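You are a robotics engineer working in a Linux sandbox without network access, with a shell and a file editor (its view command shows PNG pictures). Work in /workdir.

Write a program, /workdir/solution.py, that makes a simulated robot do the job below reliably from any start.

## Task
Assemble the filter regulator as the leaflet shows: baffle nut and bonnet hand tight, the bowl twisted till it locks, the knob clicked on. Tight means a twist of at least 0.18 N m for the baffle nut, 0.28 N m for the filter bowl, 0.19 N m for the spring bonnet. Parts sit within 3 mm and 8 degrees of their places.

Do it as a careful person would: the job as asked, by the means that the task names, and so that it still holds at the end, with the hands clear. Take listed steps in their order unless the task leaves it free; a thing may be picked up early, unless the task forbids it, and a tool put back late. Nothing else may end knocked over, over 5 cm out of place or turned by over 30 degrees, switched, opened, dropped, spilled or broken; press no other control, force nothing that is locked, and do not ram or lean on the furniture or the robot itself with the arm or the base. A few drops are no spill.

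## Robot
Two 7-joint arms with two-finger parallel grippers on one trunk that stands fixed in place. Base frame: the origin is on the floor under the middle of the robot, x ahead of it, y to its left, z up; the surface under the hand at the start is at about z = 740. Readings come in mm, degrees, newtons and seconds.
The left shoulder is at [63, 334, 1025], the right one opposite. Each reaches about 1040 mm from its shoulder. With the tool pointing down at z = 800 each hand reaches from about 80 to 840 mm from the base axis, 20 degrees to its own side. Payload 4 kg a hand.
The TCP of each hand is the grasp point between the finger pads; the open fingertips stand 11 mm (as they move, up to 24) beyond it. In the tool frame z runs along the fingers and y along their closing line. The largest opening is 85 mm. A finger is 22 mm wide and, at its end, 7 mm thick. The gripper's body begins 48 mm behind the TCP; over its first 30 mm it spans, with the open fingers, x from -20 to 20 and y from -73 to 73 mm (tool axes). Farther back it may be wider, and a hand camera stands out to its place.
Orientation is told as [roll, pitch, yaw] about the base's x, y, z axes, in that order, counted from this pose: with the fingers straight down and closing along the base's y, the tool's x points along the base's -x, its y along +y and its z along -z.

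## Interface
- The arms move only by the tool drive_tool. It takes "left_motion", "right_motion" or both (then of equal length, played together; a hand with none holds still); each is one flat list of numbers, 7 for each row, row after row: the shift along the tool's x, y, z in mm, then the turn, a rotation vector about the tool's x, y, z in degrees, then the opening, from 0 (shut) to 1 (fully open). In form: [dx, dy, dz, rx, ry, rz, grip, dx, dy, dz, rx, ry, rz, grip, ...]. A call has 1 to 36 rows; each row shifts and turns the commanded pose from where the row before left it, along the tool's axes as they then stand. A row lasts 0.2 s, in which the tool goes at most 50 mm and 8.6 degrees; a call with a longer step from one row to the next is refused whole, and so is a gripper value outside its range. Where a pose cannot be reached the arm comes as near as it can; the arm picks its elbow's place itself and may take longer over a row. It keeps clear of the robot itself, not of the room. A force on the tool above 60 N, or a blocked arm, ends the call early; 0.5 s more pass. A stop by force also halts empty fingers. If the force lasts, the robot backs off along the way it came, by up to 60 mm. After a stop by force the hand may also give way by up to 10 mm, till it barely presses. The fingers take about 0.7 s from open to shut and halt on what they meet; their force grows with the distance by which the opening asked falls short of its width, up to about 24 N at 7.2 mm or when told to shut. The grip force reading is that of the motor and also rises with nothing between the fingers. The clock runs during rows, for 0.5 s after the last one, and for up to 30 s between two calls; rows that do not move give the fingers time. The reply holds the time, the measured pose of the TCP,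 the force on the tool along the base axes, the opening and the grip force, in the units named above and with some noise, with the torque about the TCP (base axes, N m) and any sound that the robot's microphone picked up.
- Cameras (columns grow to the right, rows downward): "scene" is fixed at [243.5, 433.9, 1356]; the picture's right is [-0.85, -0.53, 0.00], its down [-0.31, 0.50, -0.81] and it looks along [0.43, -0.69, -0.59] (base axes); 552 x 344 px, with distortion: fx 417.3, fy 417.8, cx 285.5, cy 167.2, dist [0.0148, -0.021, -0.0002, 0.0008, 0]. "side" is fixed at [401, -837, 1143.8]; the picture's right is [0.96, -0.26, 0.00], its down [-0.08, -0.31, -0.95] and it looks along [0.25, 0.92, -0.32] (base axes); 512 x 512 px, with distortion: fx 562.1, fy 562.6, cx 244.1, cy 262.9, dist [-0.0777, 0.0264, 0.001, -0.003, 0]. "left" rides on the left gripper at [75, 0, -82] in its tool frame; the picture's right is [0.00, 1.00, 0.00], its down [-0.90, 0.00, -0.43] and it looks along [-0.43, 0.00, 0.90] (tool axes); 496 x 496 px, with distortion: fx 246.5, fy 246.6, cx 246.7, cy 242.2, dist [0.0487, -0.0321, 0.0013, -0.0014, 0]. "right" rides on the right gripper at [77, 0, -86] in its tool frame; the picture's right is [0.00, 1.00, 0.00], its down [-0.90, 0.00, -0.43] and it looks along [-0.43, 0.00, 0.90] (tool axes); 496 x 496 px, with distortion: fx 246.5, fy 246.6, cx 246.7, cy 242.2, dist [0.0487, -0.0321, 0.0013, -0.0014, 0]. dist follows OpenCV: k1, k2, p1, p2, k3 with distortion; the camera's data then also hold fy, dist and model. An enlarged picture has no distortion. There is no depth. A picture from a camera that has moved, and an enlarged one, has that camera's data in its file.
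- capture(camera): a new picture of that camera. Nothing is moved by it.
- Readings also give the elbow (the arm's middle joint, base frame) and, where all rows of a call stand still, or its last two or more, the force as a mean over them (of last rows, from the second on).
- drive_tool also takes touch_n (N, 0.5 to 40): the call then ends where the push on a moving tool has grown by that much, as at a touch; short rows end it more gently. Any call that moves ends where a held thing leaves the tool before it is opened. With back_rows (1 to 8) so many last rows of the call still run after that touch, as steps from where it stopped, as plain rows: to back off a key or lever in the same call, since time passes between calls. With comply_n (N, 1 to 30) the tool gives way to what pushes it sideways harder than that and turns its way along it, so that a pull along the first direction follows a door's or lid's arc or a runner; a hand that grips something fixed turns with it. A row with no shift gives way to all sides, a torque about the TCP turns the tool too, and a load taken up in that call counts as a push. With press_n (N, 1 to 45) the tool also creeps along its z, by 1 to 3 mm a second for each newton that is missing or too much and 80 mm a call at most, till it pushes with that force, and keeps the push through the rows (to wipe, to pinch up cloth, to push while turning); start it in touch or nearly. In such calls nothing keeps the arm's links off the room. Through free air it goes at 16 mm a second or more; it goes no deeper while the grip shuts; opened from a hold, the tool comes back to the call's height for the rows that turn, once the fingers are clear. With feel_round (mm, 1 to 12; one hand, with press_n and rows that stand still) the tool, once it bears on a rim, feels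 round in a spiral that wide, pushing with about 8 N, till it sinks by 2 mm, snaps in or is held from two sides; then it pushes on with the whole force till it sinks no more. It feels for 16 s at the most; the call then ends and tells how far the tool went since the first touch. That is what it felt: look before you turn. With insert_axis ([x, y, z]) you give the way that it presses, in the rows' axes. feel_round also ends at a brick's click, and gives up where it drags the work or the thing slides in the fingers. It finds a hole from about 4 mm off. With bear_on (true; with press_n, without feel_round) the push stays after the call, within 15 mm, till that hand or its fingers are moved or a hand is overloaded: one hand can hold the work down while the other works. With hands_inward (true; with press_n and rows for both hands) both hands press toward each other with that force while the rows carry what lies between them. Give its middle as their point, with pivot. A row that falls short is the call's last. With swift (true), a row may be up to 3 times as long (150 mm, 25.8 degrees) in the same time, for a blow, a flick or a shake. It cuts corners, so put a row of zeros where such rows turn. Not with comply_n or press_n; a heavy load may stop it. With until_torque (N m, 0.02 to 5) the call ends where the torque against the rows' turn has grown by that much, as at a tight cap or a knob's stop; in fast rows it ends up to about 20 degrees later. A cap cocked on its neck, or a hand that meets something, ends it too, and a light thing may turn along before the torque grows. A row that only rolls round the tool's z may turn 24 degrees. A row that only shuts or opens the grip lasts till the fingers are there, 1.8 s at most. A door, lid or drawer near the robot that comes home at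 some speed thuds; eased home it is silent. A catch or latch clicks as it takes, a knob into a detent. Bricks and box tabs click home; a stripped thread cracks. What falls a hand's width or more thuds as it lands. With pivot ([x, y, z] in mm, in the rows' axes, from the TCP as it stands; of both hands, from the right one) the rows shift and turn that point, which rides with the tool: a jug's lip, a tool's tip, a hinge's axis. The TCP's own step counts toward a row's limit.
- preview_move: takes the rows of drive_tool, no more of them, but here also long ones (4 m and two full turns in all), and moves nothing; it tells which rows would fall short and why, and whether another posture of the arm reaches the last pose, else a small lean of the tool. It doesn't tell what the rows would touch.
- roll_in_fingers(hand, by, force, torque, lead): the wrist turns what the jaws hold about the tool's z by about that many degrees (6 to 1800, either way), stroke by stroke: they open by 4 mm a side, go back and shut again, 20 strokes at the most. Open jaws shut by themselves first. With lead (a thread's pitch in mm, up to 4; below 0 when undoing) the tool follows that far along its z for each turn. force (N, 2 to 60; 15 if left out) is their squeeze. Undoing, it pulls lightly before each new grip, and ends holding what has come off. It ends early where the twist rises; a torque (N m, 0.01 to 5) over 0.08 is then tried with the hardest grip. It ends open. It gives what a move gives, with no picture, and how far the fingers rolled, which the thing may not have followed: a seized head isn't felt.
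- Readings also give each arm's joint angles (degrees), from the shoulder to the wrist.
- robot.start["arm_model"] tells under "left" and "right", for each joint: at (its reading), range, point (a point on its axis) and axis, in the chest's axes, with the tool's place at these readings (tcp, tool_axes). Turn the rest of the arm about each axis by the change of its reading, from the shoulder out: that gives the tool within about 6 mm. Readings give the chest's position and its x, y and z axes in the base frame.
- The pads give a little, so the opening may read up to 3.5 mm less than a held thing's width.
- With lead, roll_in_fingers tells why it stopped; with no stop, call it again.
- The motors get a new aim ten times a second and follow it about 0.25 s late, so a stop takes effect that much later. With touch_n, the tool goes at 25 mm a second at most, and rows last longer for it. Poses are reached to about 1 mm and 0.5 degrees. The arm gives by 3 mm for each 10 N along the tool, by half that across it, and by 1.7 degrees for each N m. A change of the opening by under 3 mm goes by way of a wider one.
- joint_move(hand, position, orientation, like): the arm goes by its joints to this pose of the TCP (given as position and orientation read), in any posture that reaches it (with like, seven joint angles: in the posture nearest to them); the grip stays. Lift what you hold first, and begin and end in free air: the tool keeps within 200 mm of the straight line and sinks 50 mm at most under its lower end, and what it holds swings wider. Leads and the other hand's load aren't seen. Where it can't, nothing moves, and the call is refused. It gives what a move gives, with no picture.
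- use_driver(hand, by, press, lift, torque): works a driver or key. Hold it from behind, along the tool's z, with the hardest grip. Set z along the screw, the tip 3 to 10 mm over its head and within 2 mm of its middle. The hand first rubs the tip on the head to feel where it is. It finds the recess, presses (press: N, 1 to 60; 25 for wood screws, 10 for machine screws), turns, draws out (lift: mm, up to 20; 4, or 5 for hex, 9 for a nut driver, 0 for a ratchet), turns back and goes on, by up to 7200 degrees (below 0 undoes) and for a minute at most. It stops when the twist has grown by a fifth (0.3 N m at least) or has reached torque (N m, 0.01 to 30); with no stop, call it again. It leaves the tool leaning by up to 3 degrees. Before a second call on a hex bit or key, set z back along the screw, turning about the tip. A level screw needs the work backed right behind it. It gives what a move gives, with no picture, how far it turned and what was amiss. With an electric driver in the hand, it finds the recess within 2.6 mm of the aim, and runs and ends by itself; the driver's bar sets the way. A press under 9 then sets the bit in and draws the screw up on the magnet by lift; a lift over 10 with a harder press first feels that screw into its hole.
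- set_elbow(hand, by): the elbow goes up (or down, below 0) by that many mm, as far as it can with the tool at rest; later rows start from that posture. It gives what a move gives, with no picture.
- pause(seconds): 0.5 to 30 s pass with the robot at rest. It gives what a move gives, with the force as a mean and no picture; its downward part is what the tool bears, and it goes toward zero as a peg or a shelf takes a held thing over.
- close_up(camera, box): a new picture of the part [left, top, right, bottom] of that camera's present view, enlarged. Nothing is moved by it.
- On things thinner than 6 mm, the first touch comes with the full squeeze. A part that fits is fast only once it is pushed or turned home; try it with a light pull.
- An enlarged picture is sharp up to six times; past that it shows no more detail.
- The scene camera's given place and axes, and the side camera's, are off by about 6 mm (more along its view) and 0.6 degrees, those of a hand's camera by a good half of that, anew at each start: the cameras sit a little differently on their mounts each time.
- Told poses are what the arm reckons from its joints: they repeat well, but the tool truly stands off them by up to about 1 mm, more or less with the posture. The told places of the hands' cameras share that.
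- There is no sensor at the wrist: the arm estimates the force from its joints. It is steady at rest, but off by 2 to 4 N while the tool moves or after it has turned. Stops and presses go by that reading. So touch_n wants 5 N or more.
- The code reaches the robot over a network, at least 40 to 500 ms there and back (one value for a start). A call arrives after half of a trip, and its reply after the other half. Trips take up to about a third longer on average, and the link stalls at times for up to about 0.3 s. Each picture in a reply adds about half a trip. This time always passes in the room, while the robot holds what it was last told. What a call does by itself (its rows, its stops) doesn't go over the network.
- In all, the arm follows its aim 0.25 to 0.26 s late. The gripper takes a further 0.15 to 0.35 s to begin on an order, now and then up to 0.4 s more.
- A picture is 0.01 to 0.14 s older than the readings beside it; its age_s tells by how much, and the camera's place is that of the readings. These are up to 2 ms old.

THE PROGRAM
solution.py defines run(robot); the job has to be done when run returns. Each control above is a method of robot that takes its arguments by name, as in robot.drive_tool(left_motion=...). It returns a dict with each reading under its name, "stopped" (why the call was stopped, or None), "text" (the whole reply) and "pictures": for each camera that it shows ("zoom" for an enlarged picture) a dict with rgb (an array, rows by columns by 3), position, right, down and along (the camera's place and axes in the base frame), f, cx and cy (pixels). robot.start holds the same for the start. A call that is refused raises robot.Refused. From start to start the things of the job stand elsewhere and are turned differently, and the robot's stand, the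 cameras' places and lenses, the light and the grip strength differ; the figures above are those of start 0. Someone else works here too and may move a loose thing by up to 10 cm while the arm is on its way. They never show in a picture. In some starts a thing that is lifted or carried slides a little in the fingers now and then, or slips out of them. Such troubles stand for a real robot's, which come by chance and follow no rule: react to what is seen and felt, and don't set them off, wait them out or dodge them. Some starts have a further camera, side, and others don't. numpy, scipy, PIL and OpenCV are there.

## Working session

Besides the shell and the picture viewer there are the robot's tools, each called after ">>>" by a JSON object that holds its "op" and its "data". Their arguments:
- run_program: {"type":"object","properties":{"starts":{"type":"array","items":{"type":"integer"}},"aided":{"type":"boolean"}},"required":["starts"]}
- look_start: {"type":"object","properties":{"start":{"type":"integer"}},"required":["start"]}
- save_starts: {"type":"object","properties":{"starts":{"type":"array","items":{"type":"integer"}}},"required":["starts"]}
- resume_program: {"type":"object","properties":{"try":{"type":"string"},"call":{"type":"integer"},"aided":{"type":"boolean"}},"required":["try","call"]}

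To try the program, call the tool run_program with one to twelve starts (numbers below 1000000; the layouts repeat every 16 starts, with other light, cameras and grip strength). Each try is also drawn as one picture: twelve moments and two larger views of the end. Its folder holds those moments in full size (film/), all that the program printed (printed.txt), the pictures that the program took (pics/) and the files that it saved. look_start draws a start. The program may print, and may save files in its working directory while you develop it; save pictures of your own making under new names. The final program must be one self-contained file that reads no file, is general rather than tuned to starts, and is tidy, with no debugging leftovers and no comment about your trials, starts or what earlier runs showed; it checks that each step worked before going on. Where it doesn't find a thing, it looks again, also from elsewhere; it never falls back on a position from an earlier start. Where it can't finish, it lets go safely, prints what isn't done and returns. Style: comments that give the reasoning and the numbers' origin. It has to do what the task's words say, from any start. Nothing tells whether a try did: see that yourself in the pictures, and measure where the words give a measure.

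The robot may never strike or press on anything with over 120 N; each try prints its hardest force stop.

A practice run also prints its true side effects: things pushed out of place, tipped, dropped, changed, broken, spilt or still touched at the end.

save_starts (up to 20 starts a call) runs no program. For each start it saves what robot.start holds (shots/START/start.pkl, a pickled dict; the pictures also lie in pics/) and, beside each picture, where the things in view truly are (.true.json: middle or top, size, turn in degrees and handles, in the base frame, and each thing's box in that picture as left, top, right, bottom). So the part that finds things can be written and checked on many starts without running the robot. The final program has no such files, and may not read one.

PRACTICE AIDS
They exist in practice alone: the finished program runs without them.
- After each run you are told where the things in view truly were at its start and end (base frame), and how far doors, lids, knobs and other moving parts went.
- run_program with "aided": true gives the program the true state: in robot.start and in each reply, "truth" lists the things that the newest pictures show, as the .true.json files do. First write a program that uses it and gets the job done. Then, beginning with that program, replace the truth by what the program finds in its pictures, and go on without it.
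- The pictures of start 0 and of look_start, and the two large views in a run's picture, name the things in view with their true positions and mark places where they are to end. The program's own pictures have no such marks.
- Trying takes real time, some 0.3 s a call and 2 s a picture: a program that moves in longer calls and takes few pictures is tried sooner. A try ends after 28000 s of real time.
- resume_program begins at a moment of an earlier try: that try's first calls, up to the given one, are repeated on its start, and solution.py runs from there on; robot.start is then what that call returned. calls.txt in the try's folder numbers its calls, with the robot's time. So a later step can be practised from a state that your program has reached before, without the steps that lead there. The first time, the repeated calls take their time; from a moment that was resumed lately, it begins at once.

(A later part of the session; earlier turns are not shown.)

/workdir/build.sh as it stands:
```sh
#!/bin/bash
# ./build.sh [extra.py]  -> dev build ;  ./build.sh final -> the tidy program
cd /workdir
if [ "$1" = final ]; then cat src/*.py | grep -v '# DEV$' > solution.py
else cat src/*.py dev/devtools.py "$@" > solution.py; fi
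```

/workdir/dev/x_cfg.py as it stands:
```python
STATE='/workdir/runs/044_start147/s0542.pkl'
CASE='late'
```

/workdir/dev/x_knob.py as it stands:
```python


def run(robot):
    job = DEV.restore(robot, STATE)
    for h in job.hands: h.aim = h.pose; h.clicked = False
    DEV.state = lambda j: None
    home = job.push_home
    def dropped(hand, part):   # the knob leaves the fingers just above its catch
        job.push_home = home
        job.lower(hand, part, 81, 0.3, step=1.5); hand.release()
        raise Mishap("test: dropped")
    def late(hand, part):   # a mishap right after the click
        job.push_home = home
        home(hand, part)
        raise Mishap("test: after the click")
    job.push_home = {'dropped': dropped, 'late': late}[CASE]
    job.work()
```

>>> {"op": "resume_program", "data": {"try": "044_start147", "call": 542}}

```text
start 147: the program ran to its end; ended at 1265 s after 38 calls; force stops 0; side effects: none; picture: runs/045_start147/film.png
truly, at the start (base frame, mm): regulator head middle [687.0, -7.0, 783.0], turned -64.0 degrees; swirl ring middle [579.0, 71.0, 746.0], turned 40.0 degrees; filter element middle [586.0, -47.0, 756.0], turned 31.0 degrees; valve poppet middle [527.0, -79.0, 749.0], turned -175.0 degrees; diaphragm middle [668.0, 130.0, 748.0], turned 103.0 degrees; range spring middle [779.0, -262.0, 756.0], turned 159.0 degrees; baffle nut middle [792.0, -104.0, 745.0], turned -121.0 degrees; filter bowl middle [650.0, 246.0, 781.0], turned 172.0 degrees; spring bonnet middle [568.0, -178.0, 765.0], turned -63.0 degrees; setting knob middle [654.0, -228.0, 751.0], turned -111.0 degrees; switching valve middle [595.0, -498.0, 773.0], turned -90.0 degrees; coil spring middle [588.0, 350.0,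 747.0], turned 120.0 degrees; cylinder cap middle [664.0, 316.0, 744.0], turned -55.0 degrees; coil spring middle [592.0, 400.0, 747.0], turned 50.0 degrees; switching valve middle [683.0, -498.0, 773.0], turned -90.0 degrees; switching valve middle [595.0, -562.0, 773.0], turned -90.0 degrees
truly, at the end (base frame, mm): regulator head middle [660.0, -10.0, 783.0], turned -90.0 degrees; swirl ring middle [660.0, 30.0, 782.0], turned 37.0 degrees; filter element middle [659.0, 30.0, 801.0], turned 31.0 degrees; valve poppet middle [660.0, -50.0, 767.0], turned 135.0 degrees; diaphragm middle [660.0, -49.0, 784.0], turned 42.0 degrees; range spring middle [661.0, -49.0, 796.0], turned 119.0 degrees; baffle nut middle [660.0, 30.0, 822.0], turned -149.0 degrees; filter bowl middle [660.0, 30.0, 817.0], turned 82.0 degrees; spring bonnet middle [661.0, -50.0, 802.0], turned 117.0 degrees; setting knob middle [661.0, -50.0, 827.0], turned -111.0 degrees; coil spring middle [588.0, 450.0, 747.0], turned -20.0 degrees; coil spring middle [592.0, 400.0, 747.0], turned 50.0 degrees; switching valve middle [595.0, -498.0, 773.0], turned -90.0 degrees; coil spring middle [588.0, 350.0, 747.0], turned 120.0 degrees; coil spring middle [592.0, 500.0, 747.0], turned -90.0 degrees; switching valve middle [595.0, -562.0, 773.0], turned -90.0 degrees
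Looking again: test: dropped.
The filter regulator is assembled.
```

```bash
cd /workdir; d=$(ls -d runs/045_*); grep -v "# fit\|# error" $d/calls.log | tail -24 | cut -c1-170; printf "STATE='/workdir/runs/044_start147/s0542.pkl'\nCASE='late'\n" > dev/x_cfg.py; ./build.sh dev/x_knob.py dev/x_cfg.py
```

```text
554 1212.5  right: 8 touch_n: 8 [654.9 -228.5 769.4] yaw 0.0 j 134 j3 -67 F [-0.6 -0.7 0.5] T -0.22 w 44.7 
555 1214.1  right: 2 [654.9 -228.5 769.4] yaw 0.0 j 134 j3 -67 F [-1.0 -0.1 0.3] T -0.2 w 32.5 g 40 
556 1215.5  right: 3 [654.7 -228.1 781.4] yaw 0.0 j 134 j3 -68 F [-0.4 -0.5 -1.4] T -0.38 w 32.5 g 39 
557 1219.8  right: 18 [661.4 -49.1 865.7] yaw 0.0 j 132 j3 -68 F [-1.1 0.0 0.1] T -0.16 w 32.5 g 40 
559 1222.1  right: 2 [660.7 -49.6 861.7] yaw 0.0 j 132 j3 -68 F [0.1 0.3 -0.1] T -0.16 w 32.5 g 40 
560 1223.2  right: 2 [660.5 -49.6 859.6] yaw 0.0 j 132 j3 -68 F [-1.3 0.7 0.2] T -0.12 w 32.5 g 40 
561 1224.4  right: 2 [660.8 -49.4 858.8] yaw 0.0 j 132 j3 -68 F [-1.1 0.3 -0.3] T -0.12 w 32.5 g 40 
562 1226.5  right: 7 [660.9 -49.0 850.0] yaw 0.0 j 132 j3 -68 F [-2.2 -0.5 -1.4] T -0.21 w 32.5 g 40 
563 1228.3  right: 2 [660.9 -49.0 850.1] yaw 0.0 j 132 j3 -68 F [-1.7 -0.8 -1.1] T -0.23 w 40.8 
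   # MISHAP test: dropped
564 1230.1  right: 2 [660.9 -48.9 850.1] yaw 0.0 j 132 j3 -68 F [-1.9 -0.4 0.3] T -0.22 w 48.9 
565 1231.8  right: 5 [660.7 -49.0 900.9] yaw 0.0 j 134 j3 -68 F [-0.8 0.3 -2.7] T -0.45 w 48.9 
566 1234.8  right: 8 [630.5 -170.1 1031.5] yaw 0.0 j 139 j3 -73 F [-1.8 0.3 0.3] T -0.31 w 84.8 
567 1237.7  left: 11 [630.4 169.9 1031.7] yaw 0.0 j 146 j3 -55 F [-0.7 0.5 -0.5] T 0.0 w 85.3 
571 1243.8  left: 11 [439.9 420.7 1021.1] yaw 0.0 j 165 j3 -72 F [0.9 -0.8 -1.2] T 0.0 w 85.3 
572 1246.1  right: 7 [660.6 -49.2 900.5] yaw 0.0 j 134 j3 -69 F [0.0 -0.9 0.5] T -0.36 w 84.8 
573 1247.8  right: 5 touch_n: 14 [661.0 -49.5 883.9] yaw 0.0 j 133 j3 -69 F [0.8 2.5 1.9] T 0.15 w 84.8 
   # inspect [0.0, -0.26, 76.53]
575 1250.9  right: 2 [661.0 -49.3 884.2] yaw 0.0 j 133 j3 -69 F [-0.2 1.6 1.8] T 0.08 w 0.0 g 32 
576 1255.9  right: 21 touch_n: 14 [660.5 -48.8 862.6] yaw 0.1 j 132 j3 -68 F [-2.2 -0.6 9.2] T 0.17 w 0.0 g 30 heard: snap
577 1257.0  right: 2 [661.5 -49.8 882.0] yaw 0.0 j 133 j3 -68 F [0.0 0.5 -1.0] T 0.12 w 0.0 g 32 
578 1258.4  right: 3 [661.7 -48.9 899.7] yaw 0.0 j 134 j3 -68 F [0.3 -0.6 -1.3] T -0.13 w 0.0 g 32 
579 1259.9  left: 4 [440.0 420.6 1021.1] yaw 0.0 j 165 j3 -72 F [0.5 0.7 -0.3] T 0.1 w 85.3 
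580 1264.7  right: 15 [441.1 -420.3 1021.8] yaw 0.0 j 144 j3 -97 F [1.3 -0.3 -2.5] T 0.0 w 85.3 
```

>>> {"op": "resume_program", "data": {"try": "044_start147", "call": 542}}

```text
start 147: the program ran to its end; ended at 1257 s after 35 calls; force stops 0; side effects: none; picture: runs/046_start147/film.png
truly, at the start (base frame, mm): regulator head middle [687.0, -7.0, 783.0], turned -64.0 degrees; swirl ring middle [579.0, 71.0, 746.0], turned 40.0 degrees; filter element middle [586.0, -47.0, 756.0], turned 31.0 degrees; valve poppet middle [527.0, -79.0, 749.0], turned -175.0 degrees; diaphragm middle [668.0, 130.0, 748.0], turned 103.0 degrees; range spring middle [779.0, -262.0, 756.0], turned 159.0 degrees; baffle nut middle [792.0, -104.0, 745.0], turned -121.0 degrees; filter bowl middle [650.0, 246.0, 781.0], turned 172.0 degrees; spring bonnet middle [568.0, -178.0, 765.0], turned -63.0 degrees; setting knob middle [654.0, -228.0, 751.0], turned -111.0 degrees; switching valve middle [595.0, -498.0, 773.0], turned -90.0 degrees; coil spring middle [588.0, 350.0, 747.0], turned 120.0 degrees; cylinder cap middle [664.0, 316.0, 744.0], turned -55.0 degrees; coil spring middle [592.0, 400.0, 747.0], turned 50.0 degrees; switching valve middle [683.0, -498.0, 773.0], turned -90.0 degrees; switching valve middle [595.0, -562.0, 773.0], turned -90.0 degrees
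truly, at the end (base frame, mm): regulator head middle [660.0, -10.0, 783.0], turned -90.0 degrees; swirl ring middle [660.0, 30.0, 782.0], turned 37.0 degrees; filter element middle [659.0, 30.0, 801.0], turned 31.0 degrees; baffle nut middle [660.0, 30.0, 822.0], turned -149.0 degrees; filter bowl middle [660.0, 30.0, 817.0], turned 82.0 degrees; spring bonnet middle [661.0, -50.0, 802.0], turned 117.0 degrees; setting knob middle [661.0, -50.0, 827.0], turned -111.0 degrees; coil spring middle [588.0, 450.0, 747.0], turned -20.0 degrees; coil spring middle [592.0, 400.0, 747.0], turned 50.0 degrees; switching valve middle [595.0, -498.0, 773.0], turned -90.0 degrees; coil spring middle [588.0, 350.0, 747.0], turned 120.0 degrees; coil spring middle [592.0, 500.0, 747.0], turned -90.0 degrees; switching valve middle [595.0, -562.0, 773.0], turned -90.0 degrees; thin piston middle [592.0, 560.0, 750.0], turned -90.0 degrees; cylinder cap middle [660.0, 388.0, 744.0], turned -90.0 degrees; switching valve middle [683.0, -498.0, 773.0], turned -90.0 degrees
Looking again: test: after the click.
The filter regulator is assembled.
```

```bash
cd /workdir; d=$(ls -d runs/046_*); grep -v "# fit\|# error" $d/calls.log | tail -20 | cut -c1-170
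```

```text
556 1215.7  right: 3 [654.5 -228.3 781.4] yaw -0.1 j 134 j3 -68 F [-0.7 0.3 -2.0] T -0.33 w 32.5 g 40 
557 1220.1  right: 18 [661.3 -49.1 865.5] yaw -0.1 j 132 j3 -68 F [-1.1 1.2 -0.4] T -0.22 w 32.5 g 39 
559 1222.3  right: 2 [660.5 -49.4 861.9] yaw -0.1 j 132 j3 -68 F [0.1 1.4 -0.4] T -0.25 w 32.5 g 40 
560 1223.4  right: 2 [660.4 -49.3 859.7] yaw -0.1 j 132 j3 -68 F [-0.3 0.9 0.3] T -0.24 w 32.5 g 39 
561 1224.5  right: 2 [661.0 -50.1 858.8] yaw -0.1 j 132 j3 -68 F [-1.1 1.5 -0.1] T -0.17 w 32.5 g 40 
562 1227.8  right: 12 touch_n: 6 [660.8 -49.3 845.9] yaw -0.1 j 131 j3 -68 F [1.6 -1.1 0.4] T -0.14 w 32.5 g 39 stopped: TOUCH row 12 heard: snap
   # foot at 76.52 snap
   # MISHAP test: after the click
563 1229.4  right: 2 [660.7 -49.2 845.9] yaw -0.1 j 131 j3 -68 F [0.5 -0.3 0.5] T -0.12 w 40.8 
564 1231.1  right: 5 [660.9 -49.1 900.9] yaw -0.1 j 134 j3 -68 F [0.8 -0.7 -2.8] T -0.16 w 40.8 
565 1234.5  right: 8 [630.5 -169.3 1031.0] yaw -0.1 j 139 j3 -73 F [0.4 0.5 -1.1] T -0.24 w 85.3 
566 1237.6  left: 11 [629.5 169.1 1031.4] yaw -0.3 j 146 j3 -55 F [0.1 0.3 0.9] T 0.01 w 85.3 
570 1243.8  left: 11 [440.0 420.0 1020.9] yaw -0.3 j 165 j3 -72 F [0.5 -1.0 -1.2] T 0.0 w 85.3 
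571 1245.9  right: 7 [660.2 -49.1 900.1] yaw -0.1 j 134 j3 -67 F [1.5 -1.4 -0.7] T -0.21 w 85.3 
572 1247.7  right: 5 touch_n: 14 [660.0 -49.5 883.8] yaw -0.2 j 133 j3 -68 F [-0.4 2.4 1.2] T 0.19 w 85.3 
   # inspect [0.0, -0.19, 75.67]
574 1250.0  right: 2 [660.0 -49.2 884.0] yaw -0.1 j 133 j3 -68 F [0.1 1.5 0.2] T 0.11 w 85.3 
575 1251.3  right: 3 [660.5 -49.3 901.1] yaw -0.1 j 134 j3 -69 F [-2.1 0.0 -1.7] T 0.03 w 85.3 
576 1252.9  left: 4 [439.8 420.1 1020.9] yaw -0.3 j 165 j3 -72 F [1.6 0.8 -0.5] T 0.0 w 85.3 
577 1256.7  right: 15 [440.7 -420.8 1020.9] yaw -0.1 j 145 j3 -96 F [1.4 1.6 -1.6] T 0.09 w 85.3 
```

```bash
cd /workdir && cp -r src dev/src_047 2>/dev/null; cat build.sh; wc -l src/*; ./build.sh final; wc solution.py; grep -n "DEV" solution.py | head
```

```text
#!/bin/bash
# ./build.sh [extra.py]  -> dev build ;  ./build.sh final -> the tidy program
cd /workdir
if [ "$1" = final ]; then cat src/*.py | grep -v '# DEV$' > solution.py
else cat src/*.py dev/devtools.py "$@" > solution.py; fi
  180 src/1_geometry.py
  190 src/2_vision.py
  143 src/3_parts.py
  270 src/4_hand.py
  180 src/5_bench.py
  159 src/6_plan.py
  469 src/7_job.py
 1591 total
 1575 11051 82644 solution.py
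```

```bash
cd /workdir && cat src/1_geometry.py src/2_vision.py
```

```text
"""Assembles the filter regulator.

Both hand cameras survey the bench. The head is moved to where both arms reach it, lengthwise across
the robot. Each part is found by its colour, measured by fitting its outline to a close-up, and set on in
the leaflet's order. For the three parts that are twisted, one hand holds the head while the other turns.
Every move starts from a fresh survey, so whatever has shifted or fallen is picked up where it now is.

Lengths are in mm and angles in degrees. The sizes of the parts and the gripper were measured in close-ups.
"""
from functools import lru_cache

import cv2
import numpy as np
from scipy.ndimage import maximum_filter, maximum_filter1d
from scipy.spatial import cKDTree
from scipy.spatial.transform import Rotation

X, Y, Z = np.eye(3)


class Mishap(Exception):
    """A move did not go as planned: let go safely, look again and choose anew."""


# ---------------------------------------------------------------- geometry

def turn(vector):
    """Rotation matrix of a rotation vector in degrees."""
    return Rotation.from_rotvec(np.asarray(vector, float), degrees=True).as_matrix()


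def turn_of(matrix):
    return Rotation.from_matrix(matrix).as_rotvec(degrees=True)


def unit(v):
    return v / (np.linalg.norm(v, axis=-1, keepdims=True) + 1e-12)


def bearing(v):
    return np.degrees(np.arctan2(v[1], v[0]))


def across(v):
    """Length of the level part of a vector."""
    return np.hypot(v[..., 0], v[..., 1])


def grid(step, *reach):
    """All points of a regular grid around the origin."""
    axes = [np.arange(-np.ceil(r / step), np.ceil(r / step) + 1) * step for r in reach]
    return np.stack(np.meshgrid(*axes, indexing="ij"), -1).reshape(-1, len(reach))


def line(a, b, gap):
    """Points along a line, and its direction at each."""
    a, b = np.array(a, float), np.array(b, float)
    n = max(2, int(np.linalg.norm(b - a) / gap))
    return a + (np.arange(n)[:, None] + 0.5) / n * (b - a), np.tile(unit(b - a), (n, 1))


def circle(radius, height, gap):
    """Points round a level circle, and its direction at each."""
    a = np.linspace(0, 2 * np.pi, max(16, int(2 * np.pi * radius / gap)), endpoint=False)
    return (np.stack([radius * np.cos(a), radius * np.sin(a), height + 0 * a], 1),
            np.stack([-np.sin(a), np.cos(a), 0 * a], 1))


def joined(curves):
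    return tuple(np.vstack([curve[k] for curve in curves] + [np.zeros((0, 3))]) for k in (0, 1))


class Pose:
    """A rigid placement: origin p, axes as the columns of R."""

    def __init__(self, p=(0, 0, 0), R=None):
        self.p = np.array(p, float)
        self.R = np.eye(3) if R is None else np.array(R, float)

    def __mul__(self, other):
        return Pose(self.p + self.R @ other.p, self.R @ other.R)

    def inverse(self):
        return Pose(-self.R.T @ self.p, self.R.T)

    def out(self, points):
        return np.asarray(points, float) @ self.R.T + self.p

    def into(self, points):
        return (np.asarray(points, float) - self.p) @ self.R

    def moved(self, shift):
        return Pose(self.p + shift, self.R)

    def at_height(self, z):
        return Pose([*self.p[:2], z], self.R)

    def nudged(self, x):
        """Shifted by x[:3] and turned about its own origin by x[3:6], both in the outer frame."""
        return Pose(self.p + x[:3], turn(x[3:6]) @ self.R)


# Each shape tells which points are inside it, and which edges it would show to an eye (both in its own frame).
# The inside is shrunk by a quarter millimetre so that a surface does not hide its own edges.

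class Turned:
    """A solid of revolution, from its outline (radius, height); rims and flanks are the edges that show."""
    CELL = 0.1

    def __init__(self, outline, rims=None, flanks=None):
        self.rims = [v for v in outline if v[0] > 0] if rims is None else rims
        self.flanks = [(a, b) for a, b in zip(outline, outline[1:]) if b[1] - a[1] > 2] if flanks is None else flanks
        self.low = min(z for _, z in outline) - 1
        cells = np.round((np.array(outline, float) - [0, self.low]) / self.CELL).astype(np.int32)
        mask = cv2.fillPoly(np.zeros(cells.max(0)[::-1] + 10, np.uint8), [cells], 1)
        self.mask = cv2.erode(mask, np.ones((5, 5), np.uint8)) > 0

    def inside(self, P):
        i = np.clip((P[..., 2] - self.low) / self.CELL, 0, self.mask.shape[0] - 1).astype(int)
        j = np.minimum(across(P) / self.CELL, self.mask.shape[1] - 1).astype(int)
        return self.mask[i, j]

    def edges(self, eye, gap):
        curves = [circle(r, z, gap) for r, z in self.rims]
        for (r0, z0), (r1, z1) in self.flanks:
            # A cone's outline lies where the line of sight grazes it.
            c = (r0 + (r1 - r0) * (eye[2] - z0) / (z1 - z0)) / max(across(eye), 1e-6)
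            if abs(c) < 0.98:
                for a in np.arctan2(eye[1], eye[0]) + np.array([-1, 1]) * np.arccos(c):
                    way = np.array([np.cos(a), np.sin(a), 0])
                    curves.append(line(r0 * way + z0 * Z, r1 * way + z1 * Z, gap))
        return joined(curves)


class Dome:
    """The upper half of a flattened ball."""

    def __init__(self, radius, height):
        self.radius, self.squash = radius, np.array([1, 1, height / radius])

    def inside(self, P):
        return (P[..., 2] > 0) & (np.linalg.norm(P / self.squash, axis=-1) < self.radius - 0.25)

    def edges(self, eye, gap):
        # Unflattened, the outline is a circle square to the line of sight.
        eye = eye / self.squash
        near = self.radius / np.linalg.norm(eye)
        side = unit(np.cross(eye, [0.01, 0.02, 1]))
        axes = np.stack([side, np.cross(unit(eye), side), unit(eye)])
        P, T = (v @ axes * self.squash for v in circle(self.radius * np.sqrt(1 - near ** 2), self.radius * near, gap))
        return P[P[:, 2] > 0], unit(T[P[:, 2] > 0])


class Block:
    """A box between two corners; lines are the edges that show."""

    def __init__(self, a, b, lines=()):
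        self.low, self.high, self.lines = np.minimum(a, b), np.maximum(a, b), lines

    def inside(self, P):
        return ((P > self.low + 0.25) & (P < self.high - 0.25)).all(-1)

    def edges(self, eye, gap):
        return joined([line(a, b, gap) for a, b in self.lines])


class Body:
    """Several shapes, each given alone or with its pose."""

    def __init__(self, *pieces):
        self.pieces = [piece if isinstance(piece, tuple) else (piece, Pose()) for piece in pieces]

    def inside(self, P):
        return np.any([shape.inside(pose.into(P)) for shape, pose in self.pieces], 0)

    def edges(self, eye, gap):
        curves = [(shape.edges(pose.into(eye), gap), pose) for shape, pose in self.pieces]
        return joined([(pose.out(P), T @ pose.R.T) for (P, T), pose in curves])


# ---------------------------------------------------------------- seeing

# Colours as (brightness, red over green, blue over yellow) in natural logs, less those of the blue bench top,
# which cancels the light and the camera's cast: the mean and the tolerance of each.
PAINTS = {
    "bench": ((0.0, 0.0, 0.0), (0.4, 0.045, 0.08)),
    "glass": ((-0.15, 0.05, -0.08), (0.3, 0.04, 0.06)),
    "grey": ((0.1, 0.09, -0.15), (0.3, 0.045, 0.07)),
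    "white": ((0.27, 0.13, -0.2), (0.22, 0.06, 0.09)),
    "lime": ((-0.2, 0.15, -1.0), (0.35, 0.08, 0.25)),
    "brown": ((-0.55, 0.33, -0.65), (0.4, 0.08, 0.2)),
    "brass": ((-0.45, 0.22, -0.68), (0.45, 0.07, 0.18)),
    "dusky": ((-1.0, 0.15, -0.35), (0.4, 0.1, 0.25)),
    "black": ((-1.45, 0.09, -0.06), (0.5, 0.12, 0.18)),
    "green": ((-0.75, -0.47, -0.3), (0.45, 0.2, 0.2)),
    "blue": ((-0.5, -0.38, 0.7), (0.4, 0.2, 0.25)),
}


def likeness(tint, paint):
    mean, tolerance = np.float32(PAINTS[paint])
    return np.exp(-0.5 * (((tint - mean) / tolerance) ** 2).sum(-1))


def sample(image, uv):
    """The image, interpolated at pixel places of any shape (cv2.remap wants them in short rows)."""
    flat = uv.reshape(-1, 2).astype(np.float32)
    n = len(flat)
    flat = np.vstack([flat, np.zeros((1024 - n % 1024, 2), np.float32)]).reshape(-1, 1024, 2)
    out = cv2.remap(image, flat, None, cv2.INTER_LINEAR, borderMode=cv2.BORDER_REPLICATE)
    return out.reshape(-1, *image.shape[2:])[:n].reshape(uv.shape[:-1] + image.shape[2:])


def told_pose(picture):
    u, _, vt = np.linalg.svd(np.stack([picture[k] for k in ("right", "down", "along")], 1))
    return Pose(picture["position"], u @ vt)


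class View:
    """A hand camera's picture, with the poses of the tool and of the camera (eye)."""

    def __init__(self, picture, tool, mount):
        self.tool, self.eye = tool, tool * mount
        self.f = np.array([picture["f"], picture.get("fy", picture["f"])], float)
        self.centre = np.array([picture["cx"], picture["cy"]], float)
        self.dist = picture.get("dist")
        rgb = picture["rgb"].astype(np.float32)
        self.rgb = rgb  # DEV
        self.size = np.array(rgb.shape[1::-1])
        # The square root evens out the grain between dark and bright, so one threshold serves for all edges.
        tone = cv2.GaussianBlur(np.sqrt(rgb + 4), (0, 0), 0.9)
        self.gx, self.gy = cv2.Sobel(tone, -1, 1, 0) / 8, cv2.Sobel(tone, -1, 0, 1) / 8
        self.grain = float(np.percentile(np.linalg.norm(self.gx[::2, ::2], axis=2), 40)) + 0.01
        r, g, b = np.moveaxis(np.log(cv2.GaussianBlur(rgb, (0, 0), 0.6) + 8), -1, 0)
        self.tint = np.stack([(r + g + b) / 3, r - g, b - (r + g) / 2], -1)

    def balance(self, bench):
        """Take the bench's colour off the tints; its brightness comes from this picture, if enough of it shows."""
        self.tint -= np.float32(bench)
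        weight = likeness(self.tint * np.float32([0.3, 1, 1]), "bench")
        self.tint[..., 0] -= (weight * self.tint[..., 0]).sum() / (weight.sum() + 0.02 * weight.size)

    def project(self, P, eye=None):
        q = (eye or self.eye).into(P)
        xy = q[..., :2] / np.maximum(q[..., 2:], 1.0)
        if self.dist is not None:
            k1, k2, p1, p2, k3 = self.dist
            x, y = xy[..., 0], xy[..., 1]
            r2 = np.minimum(x * x + y * y, 2.5)  # beyond the picture's corners the polynomial would fold back
            g = 1 + r2 * (k1 + r2 * (k2 + r2 * k3))
            xy = np.stack([x * g + 2 * p1 * x * y + p2 * (r2 + 2 * x * x),
                           y * g + p1 * (r2 + 2 * y * y) + 2 * p2 * x * y], -1)
        return self.centre + self.f * xy

    def within(self, uv, margin=0):
        return ((uv >= margin) & (uv <= self.size - 1 - margin)).all(-1)

    def scale(self, point):
        """Pixels a millimetre at that point."""
        return self.f[0] / max(self.eye.into(point)[2], 10)

    def gradient(self, uv, normal):
        return sample(self.gx, uv) * normal[..., :1] + sample(self.gy, uv) * normal[..., 1:]


RAY_STEPS = np.r_[0.7:8:0.7, 8:40:1.5, 40:130:3.0]


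def in_sight(view, eye, P, solids):
    """Which points are in the picture and not behind any of the solids (shape, pose)."""
    seen = view.within(view.project(P, eye), 4)
    rays = P[seen, None] + RAY_STEPS[:, None] * unit(eye.p - P[seen])[:, None]
    seen[seen] = ~np.any([shape.inside(pose.into(rays)).any(1) for shape, pose in solids], 0)
    return seen


def seen_edges(view, eye, shape, pose, others):
    """A shape's visible edge points in its own frame, their pixels and the directions across them."""
    P, T = shape.edges(pose.into(eye.p), max(0.5, 4 / view.scale(pose.p)))
    seen = in_sight(view, eye, pose.out(P), [(shape, pose), *others])
    P, T = P[seen], T[seen]
    uv = view.project(pose.out(P), eye)
    return P, uv, unit(view.project(pose.out(P + 0.05 * T), eye) - uv)[:, ::-1] * [1, -1]


def search(view, shape, pose, others, shifts):
    """The best of the shifted poses, by how much of the outline lies on edges, and that share."""
    P, _, normal = seen_edges(view, view.eye, shape, pose, others)
    if len(P) < 20:
        return pose, 0.0
    some = np.linspace(0, len(P) - 1, min(len(P), 300)).astype(int)
    P, normal = pose.out(P[some]), normal[some]
    scores = []
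    for chunk in np.array_split(shifts, len(shifts) // 500 + 1):
        uv = view.project(P + chunk[:, None])
        strength = np.linalg.norm(view.gradient(uv, normal[None]), axis=-1) * view.within(uv)
        scores.extend(np.tanh(strength / (8 * view.grain)).mean(1))
    far = (shifts ** 2).sum(1)
    scores *= 1 - 0.1 * far / far.max()  # of two that fit alike, the nearer is likelier
    return pose.moved(shifts[np.argmax(scores)]), max(scores)


def nearest_edges(view, uv, normal, span):
    """How far along each normal the nearest clear edge lies (pixels), and how far it can be trusted."""
    s = np.arange(-np.ceil(span) - 1, np.ceil(span) + 1.1, 0.5)
    strip, along = uv[:, None] + s[:, None] * normal[:, None], normal[:, None, ::-1] * [1, -1]
    m = np.linalg.norm(sum(view.gradient(strip + k * along, normal[:, None]) for k in (-1.5, 0, 1.5)), axis=-1) / 3
    mid = m[:, 1:-1]
    trust = np.clip((mid / view.grain - 1.8) / 4, 0, 1) * (mid >= m[:, :-2]) * (mid > m[:, 2:])
    i, k = np.arange(len(uv)), np.argmax(trust * mid ** 0.25 * np.exp(-(s[1:-1] / span) ** 2), 1)
    a, b, c = m[i, k], m[i, k + 1], m[i, k + 2]
    return s[k + 1] + 0.25 * np.clip((a - c) / np.minimum(a - 2 * b + c, -1e-9), -1, 1), trust[i, k]


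def refine(scene, x, spread):
    """Adjust x till the outlines of scene(x), a list of (view, eye, shape, pose, others), lie on the edges.

    spread tells how far each unknown may be off. Returns x and the share of the outlines that was matched.
    """
    first = x = np.array(x, float)
    prior = 1 / np.asarray(spread, float) ** 2
    for span in (0.9, 0.6, 0.4, 0.3):  # edges are sought ever nearer to the outline
        terms = []
        for view, eye, shape, pose, others in scene(x):
            P, uv, normal = seen_edges(view, eye, shape, pose, others)
            pixels = max(1.5, span * view.scale(pose.p))
            offset, trust = nearest_edges(view, uv, normal, pixels)
            terms.append((P, uv + offset[:, None] * normal, normal / (0.3 * pixels), trust))

        def misfit(x):
            return np.concatenate([((view.project(pose.out(P), eye) - goal) * normal).sum(1)
                                   for (view, eye, _, pose, _), (P, goal, normal, _) in zip(scene(x), terms)])
        trust, r = np.concatenate([term[3] for term in terms]), misfit(x)
        J = np.stack([(misfit(x + 0.01 * e) - r) / 0.01 for e in np.eye(len(x))], 1)
        step = np.zeros(len(x))
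        for _ in range(6):  # reweighting drops the points that caught a wrong edge
            w = trust / (1 + (r + J @ step) ** 2) ** 2
            step = np.linalg.solve((J.T * w) @ J + np.diag(prior), -(J.T * w) @ r - prior * (x - first))
        x = x + step
    matched = (np.abs(r + J @ step) < 1.5) & (trust > 0.1)
    return x, matched.mean() if len(matched) > 20 else 0.0


def fit(view, shape, guess, others=(), reach=(4, 4, 0), axes=np.eye(3), tilt=0.01, yaws=(0,)):
    """The pose of a shape near a guess, and the share of its outline that was matched.

    It is sought within reach of the guess along the axes, and at the yaws; it may lean by about tilt.
    """
    shifts = grid(max(0.6 if all(reach) else 0.35, 2 / view.scale(guess.p)), *reach) @ axes.T
    leads = [search(view, shape, guess.nudged([0, 0, 0, 0, 0, yaw]), others, shifts) for yaw in yaws]
    fits = []
    for rough, _ in sorted(leads, key=lambda lead: -lead[1])[:3]:
        def placed(x):
            return rough.nudged(np.r_[axes @ x[:3], x[3:]])
        x, share = refine(lambda x: [(view, view.eye, shape, placed(x), others)], np.zeros(6),
                          [*np.clip(reach, 0.02, 3), tilt, tilt, max(0.01, np.ptp(yaws) / 3)])
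        fits.append((placed(x), share))
    return max(fits, key=lambda found: found[1])


def paint_match(view, part, pose, others=()):
    """How well the visible faces of a part at that pose have its colours."""
    matches = []
    for paint, P in part.patches:
        P = pose.out(P)[in_sight(view, view.eye, pose.out(P), [(part.shape, pose), *others])]
        if len(P) > 8:
            matches.append(likeness(sample(view.tint, view.project(P)), paint).mean())
    return float(np.mean(matches)) if matches else 0.0
```

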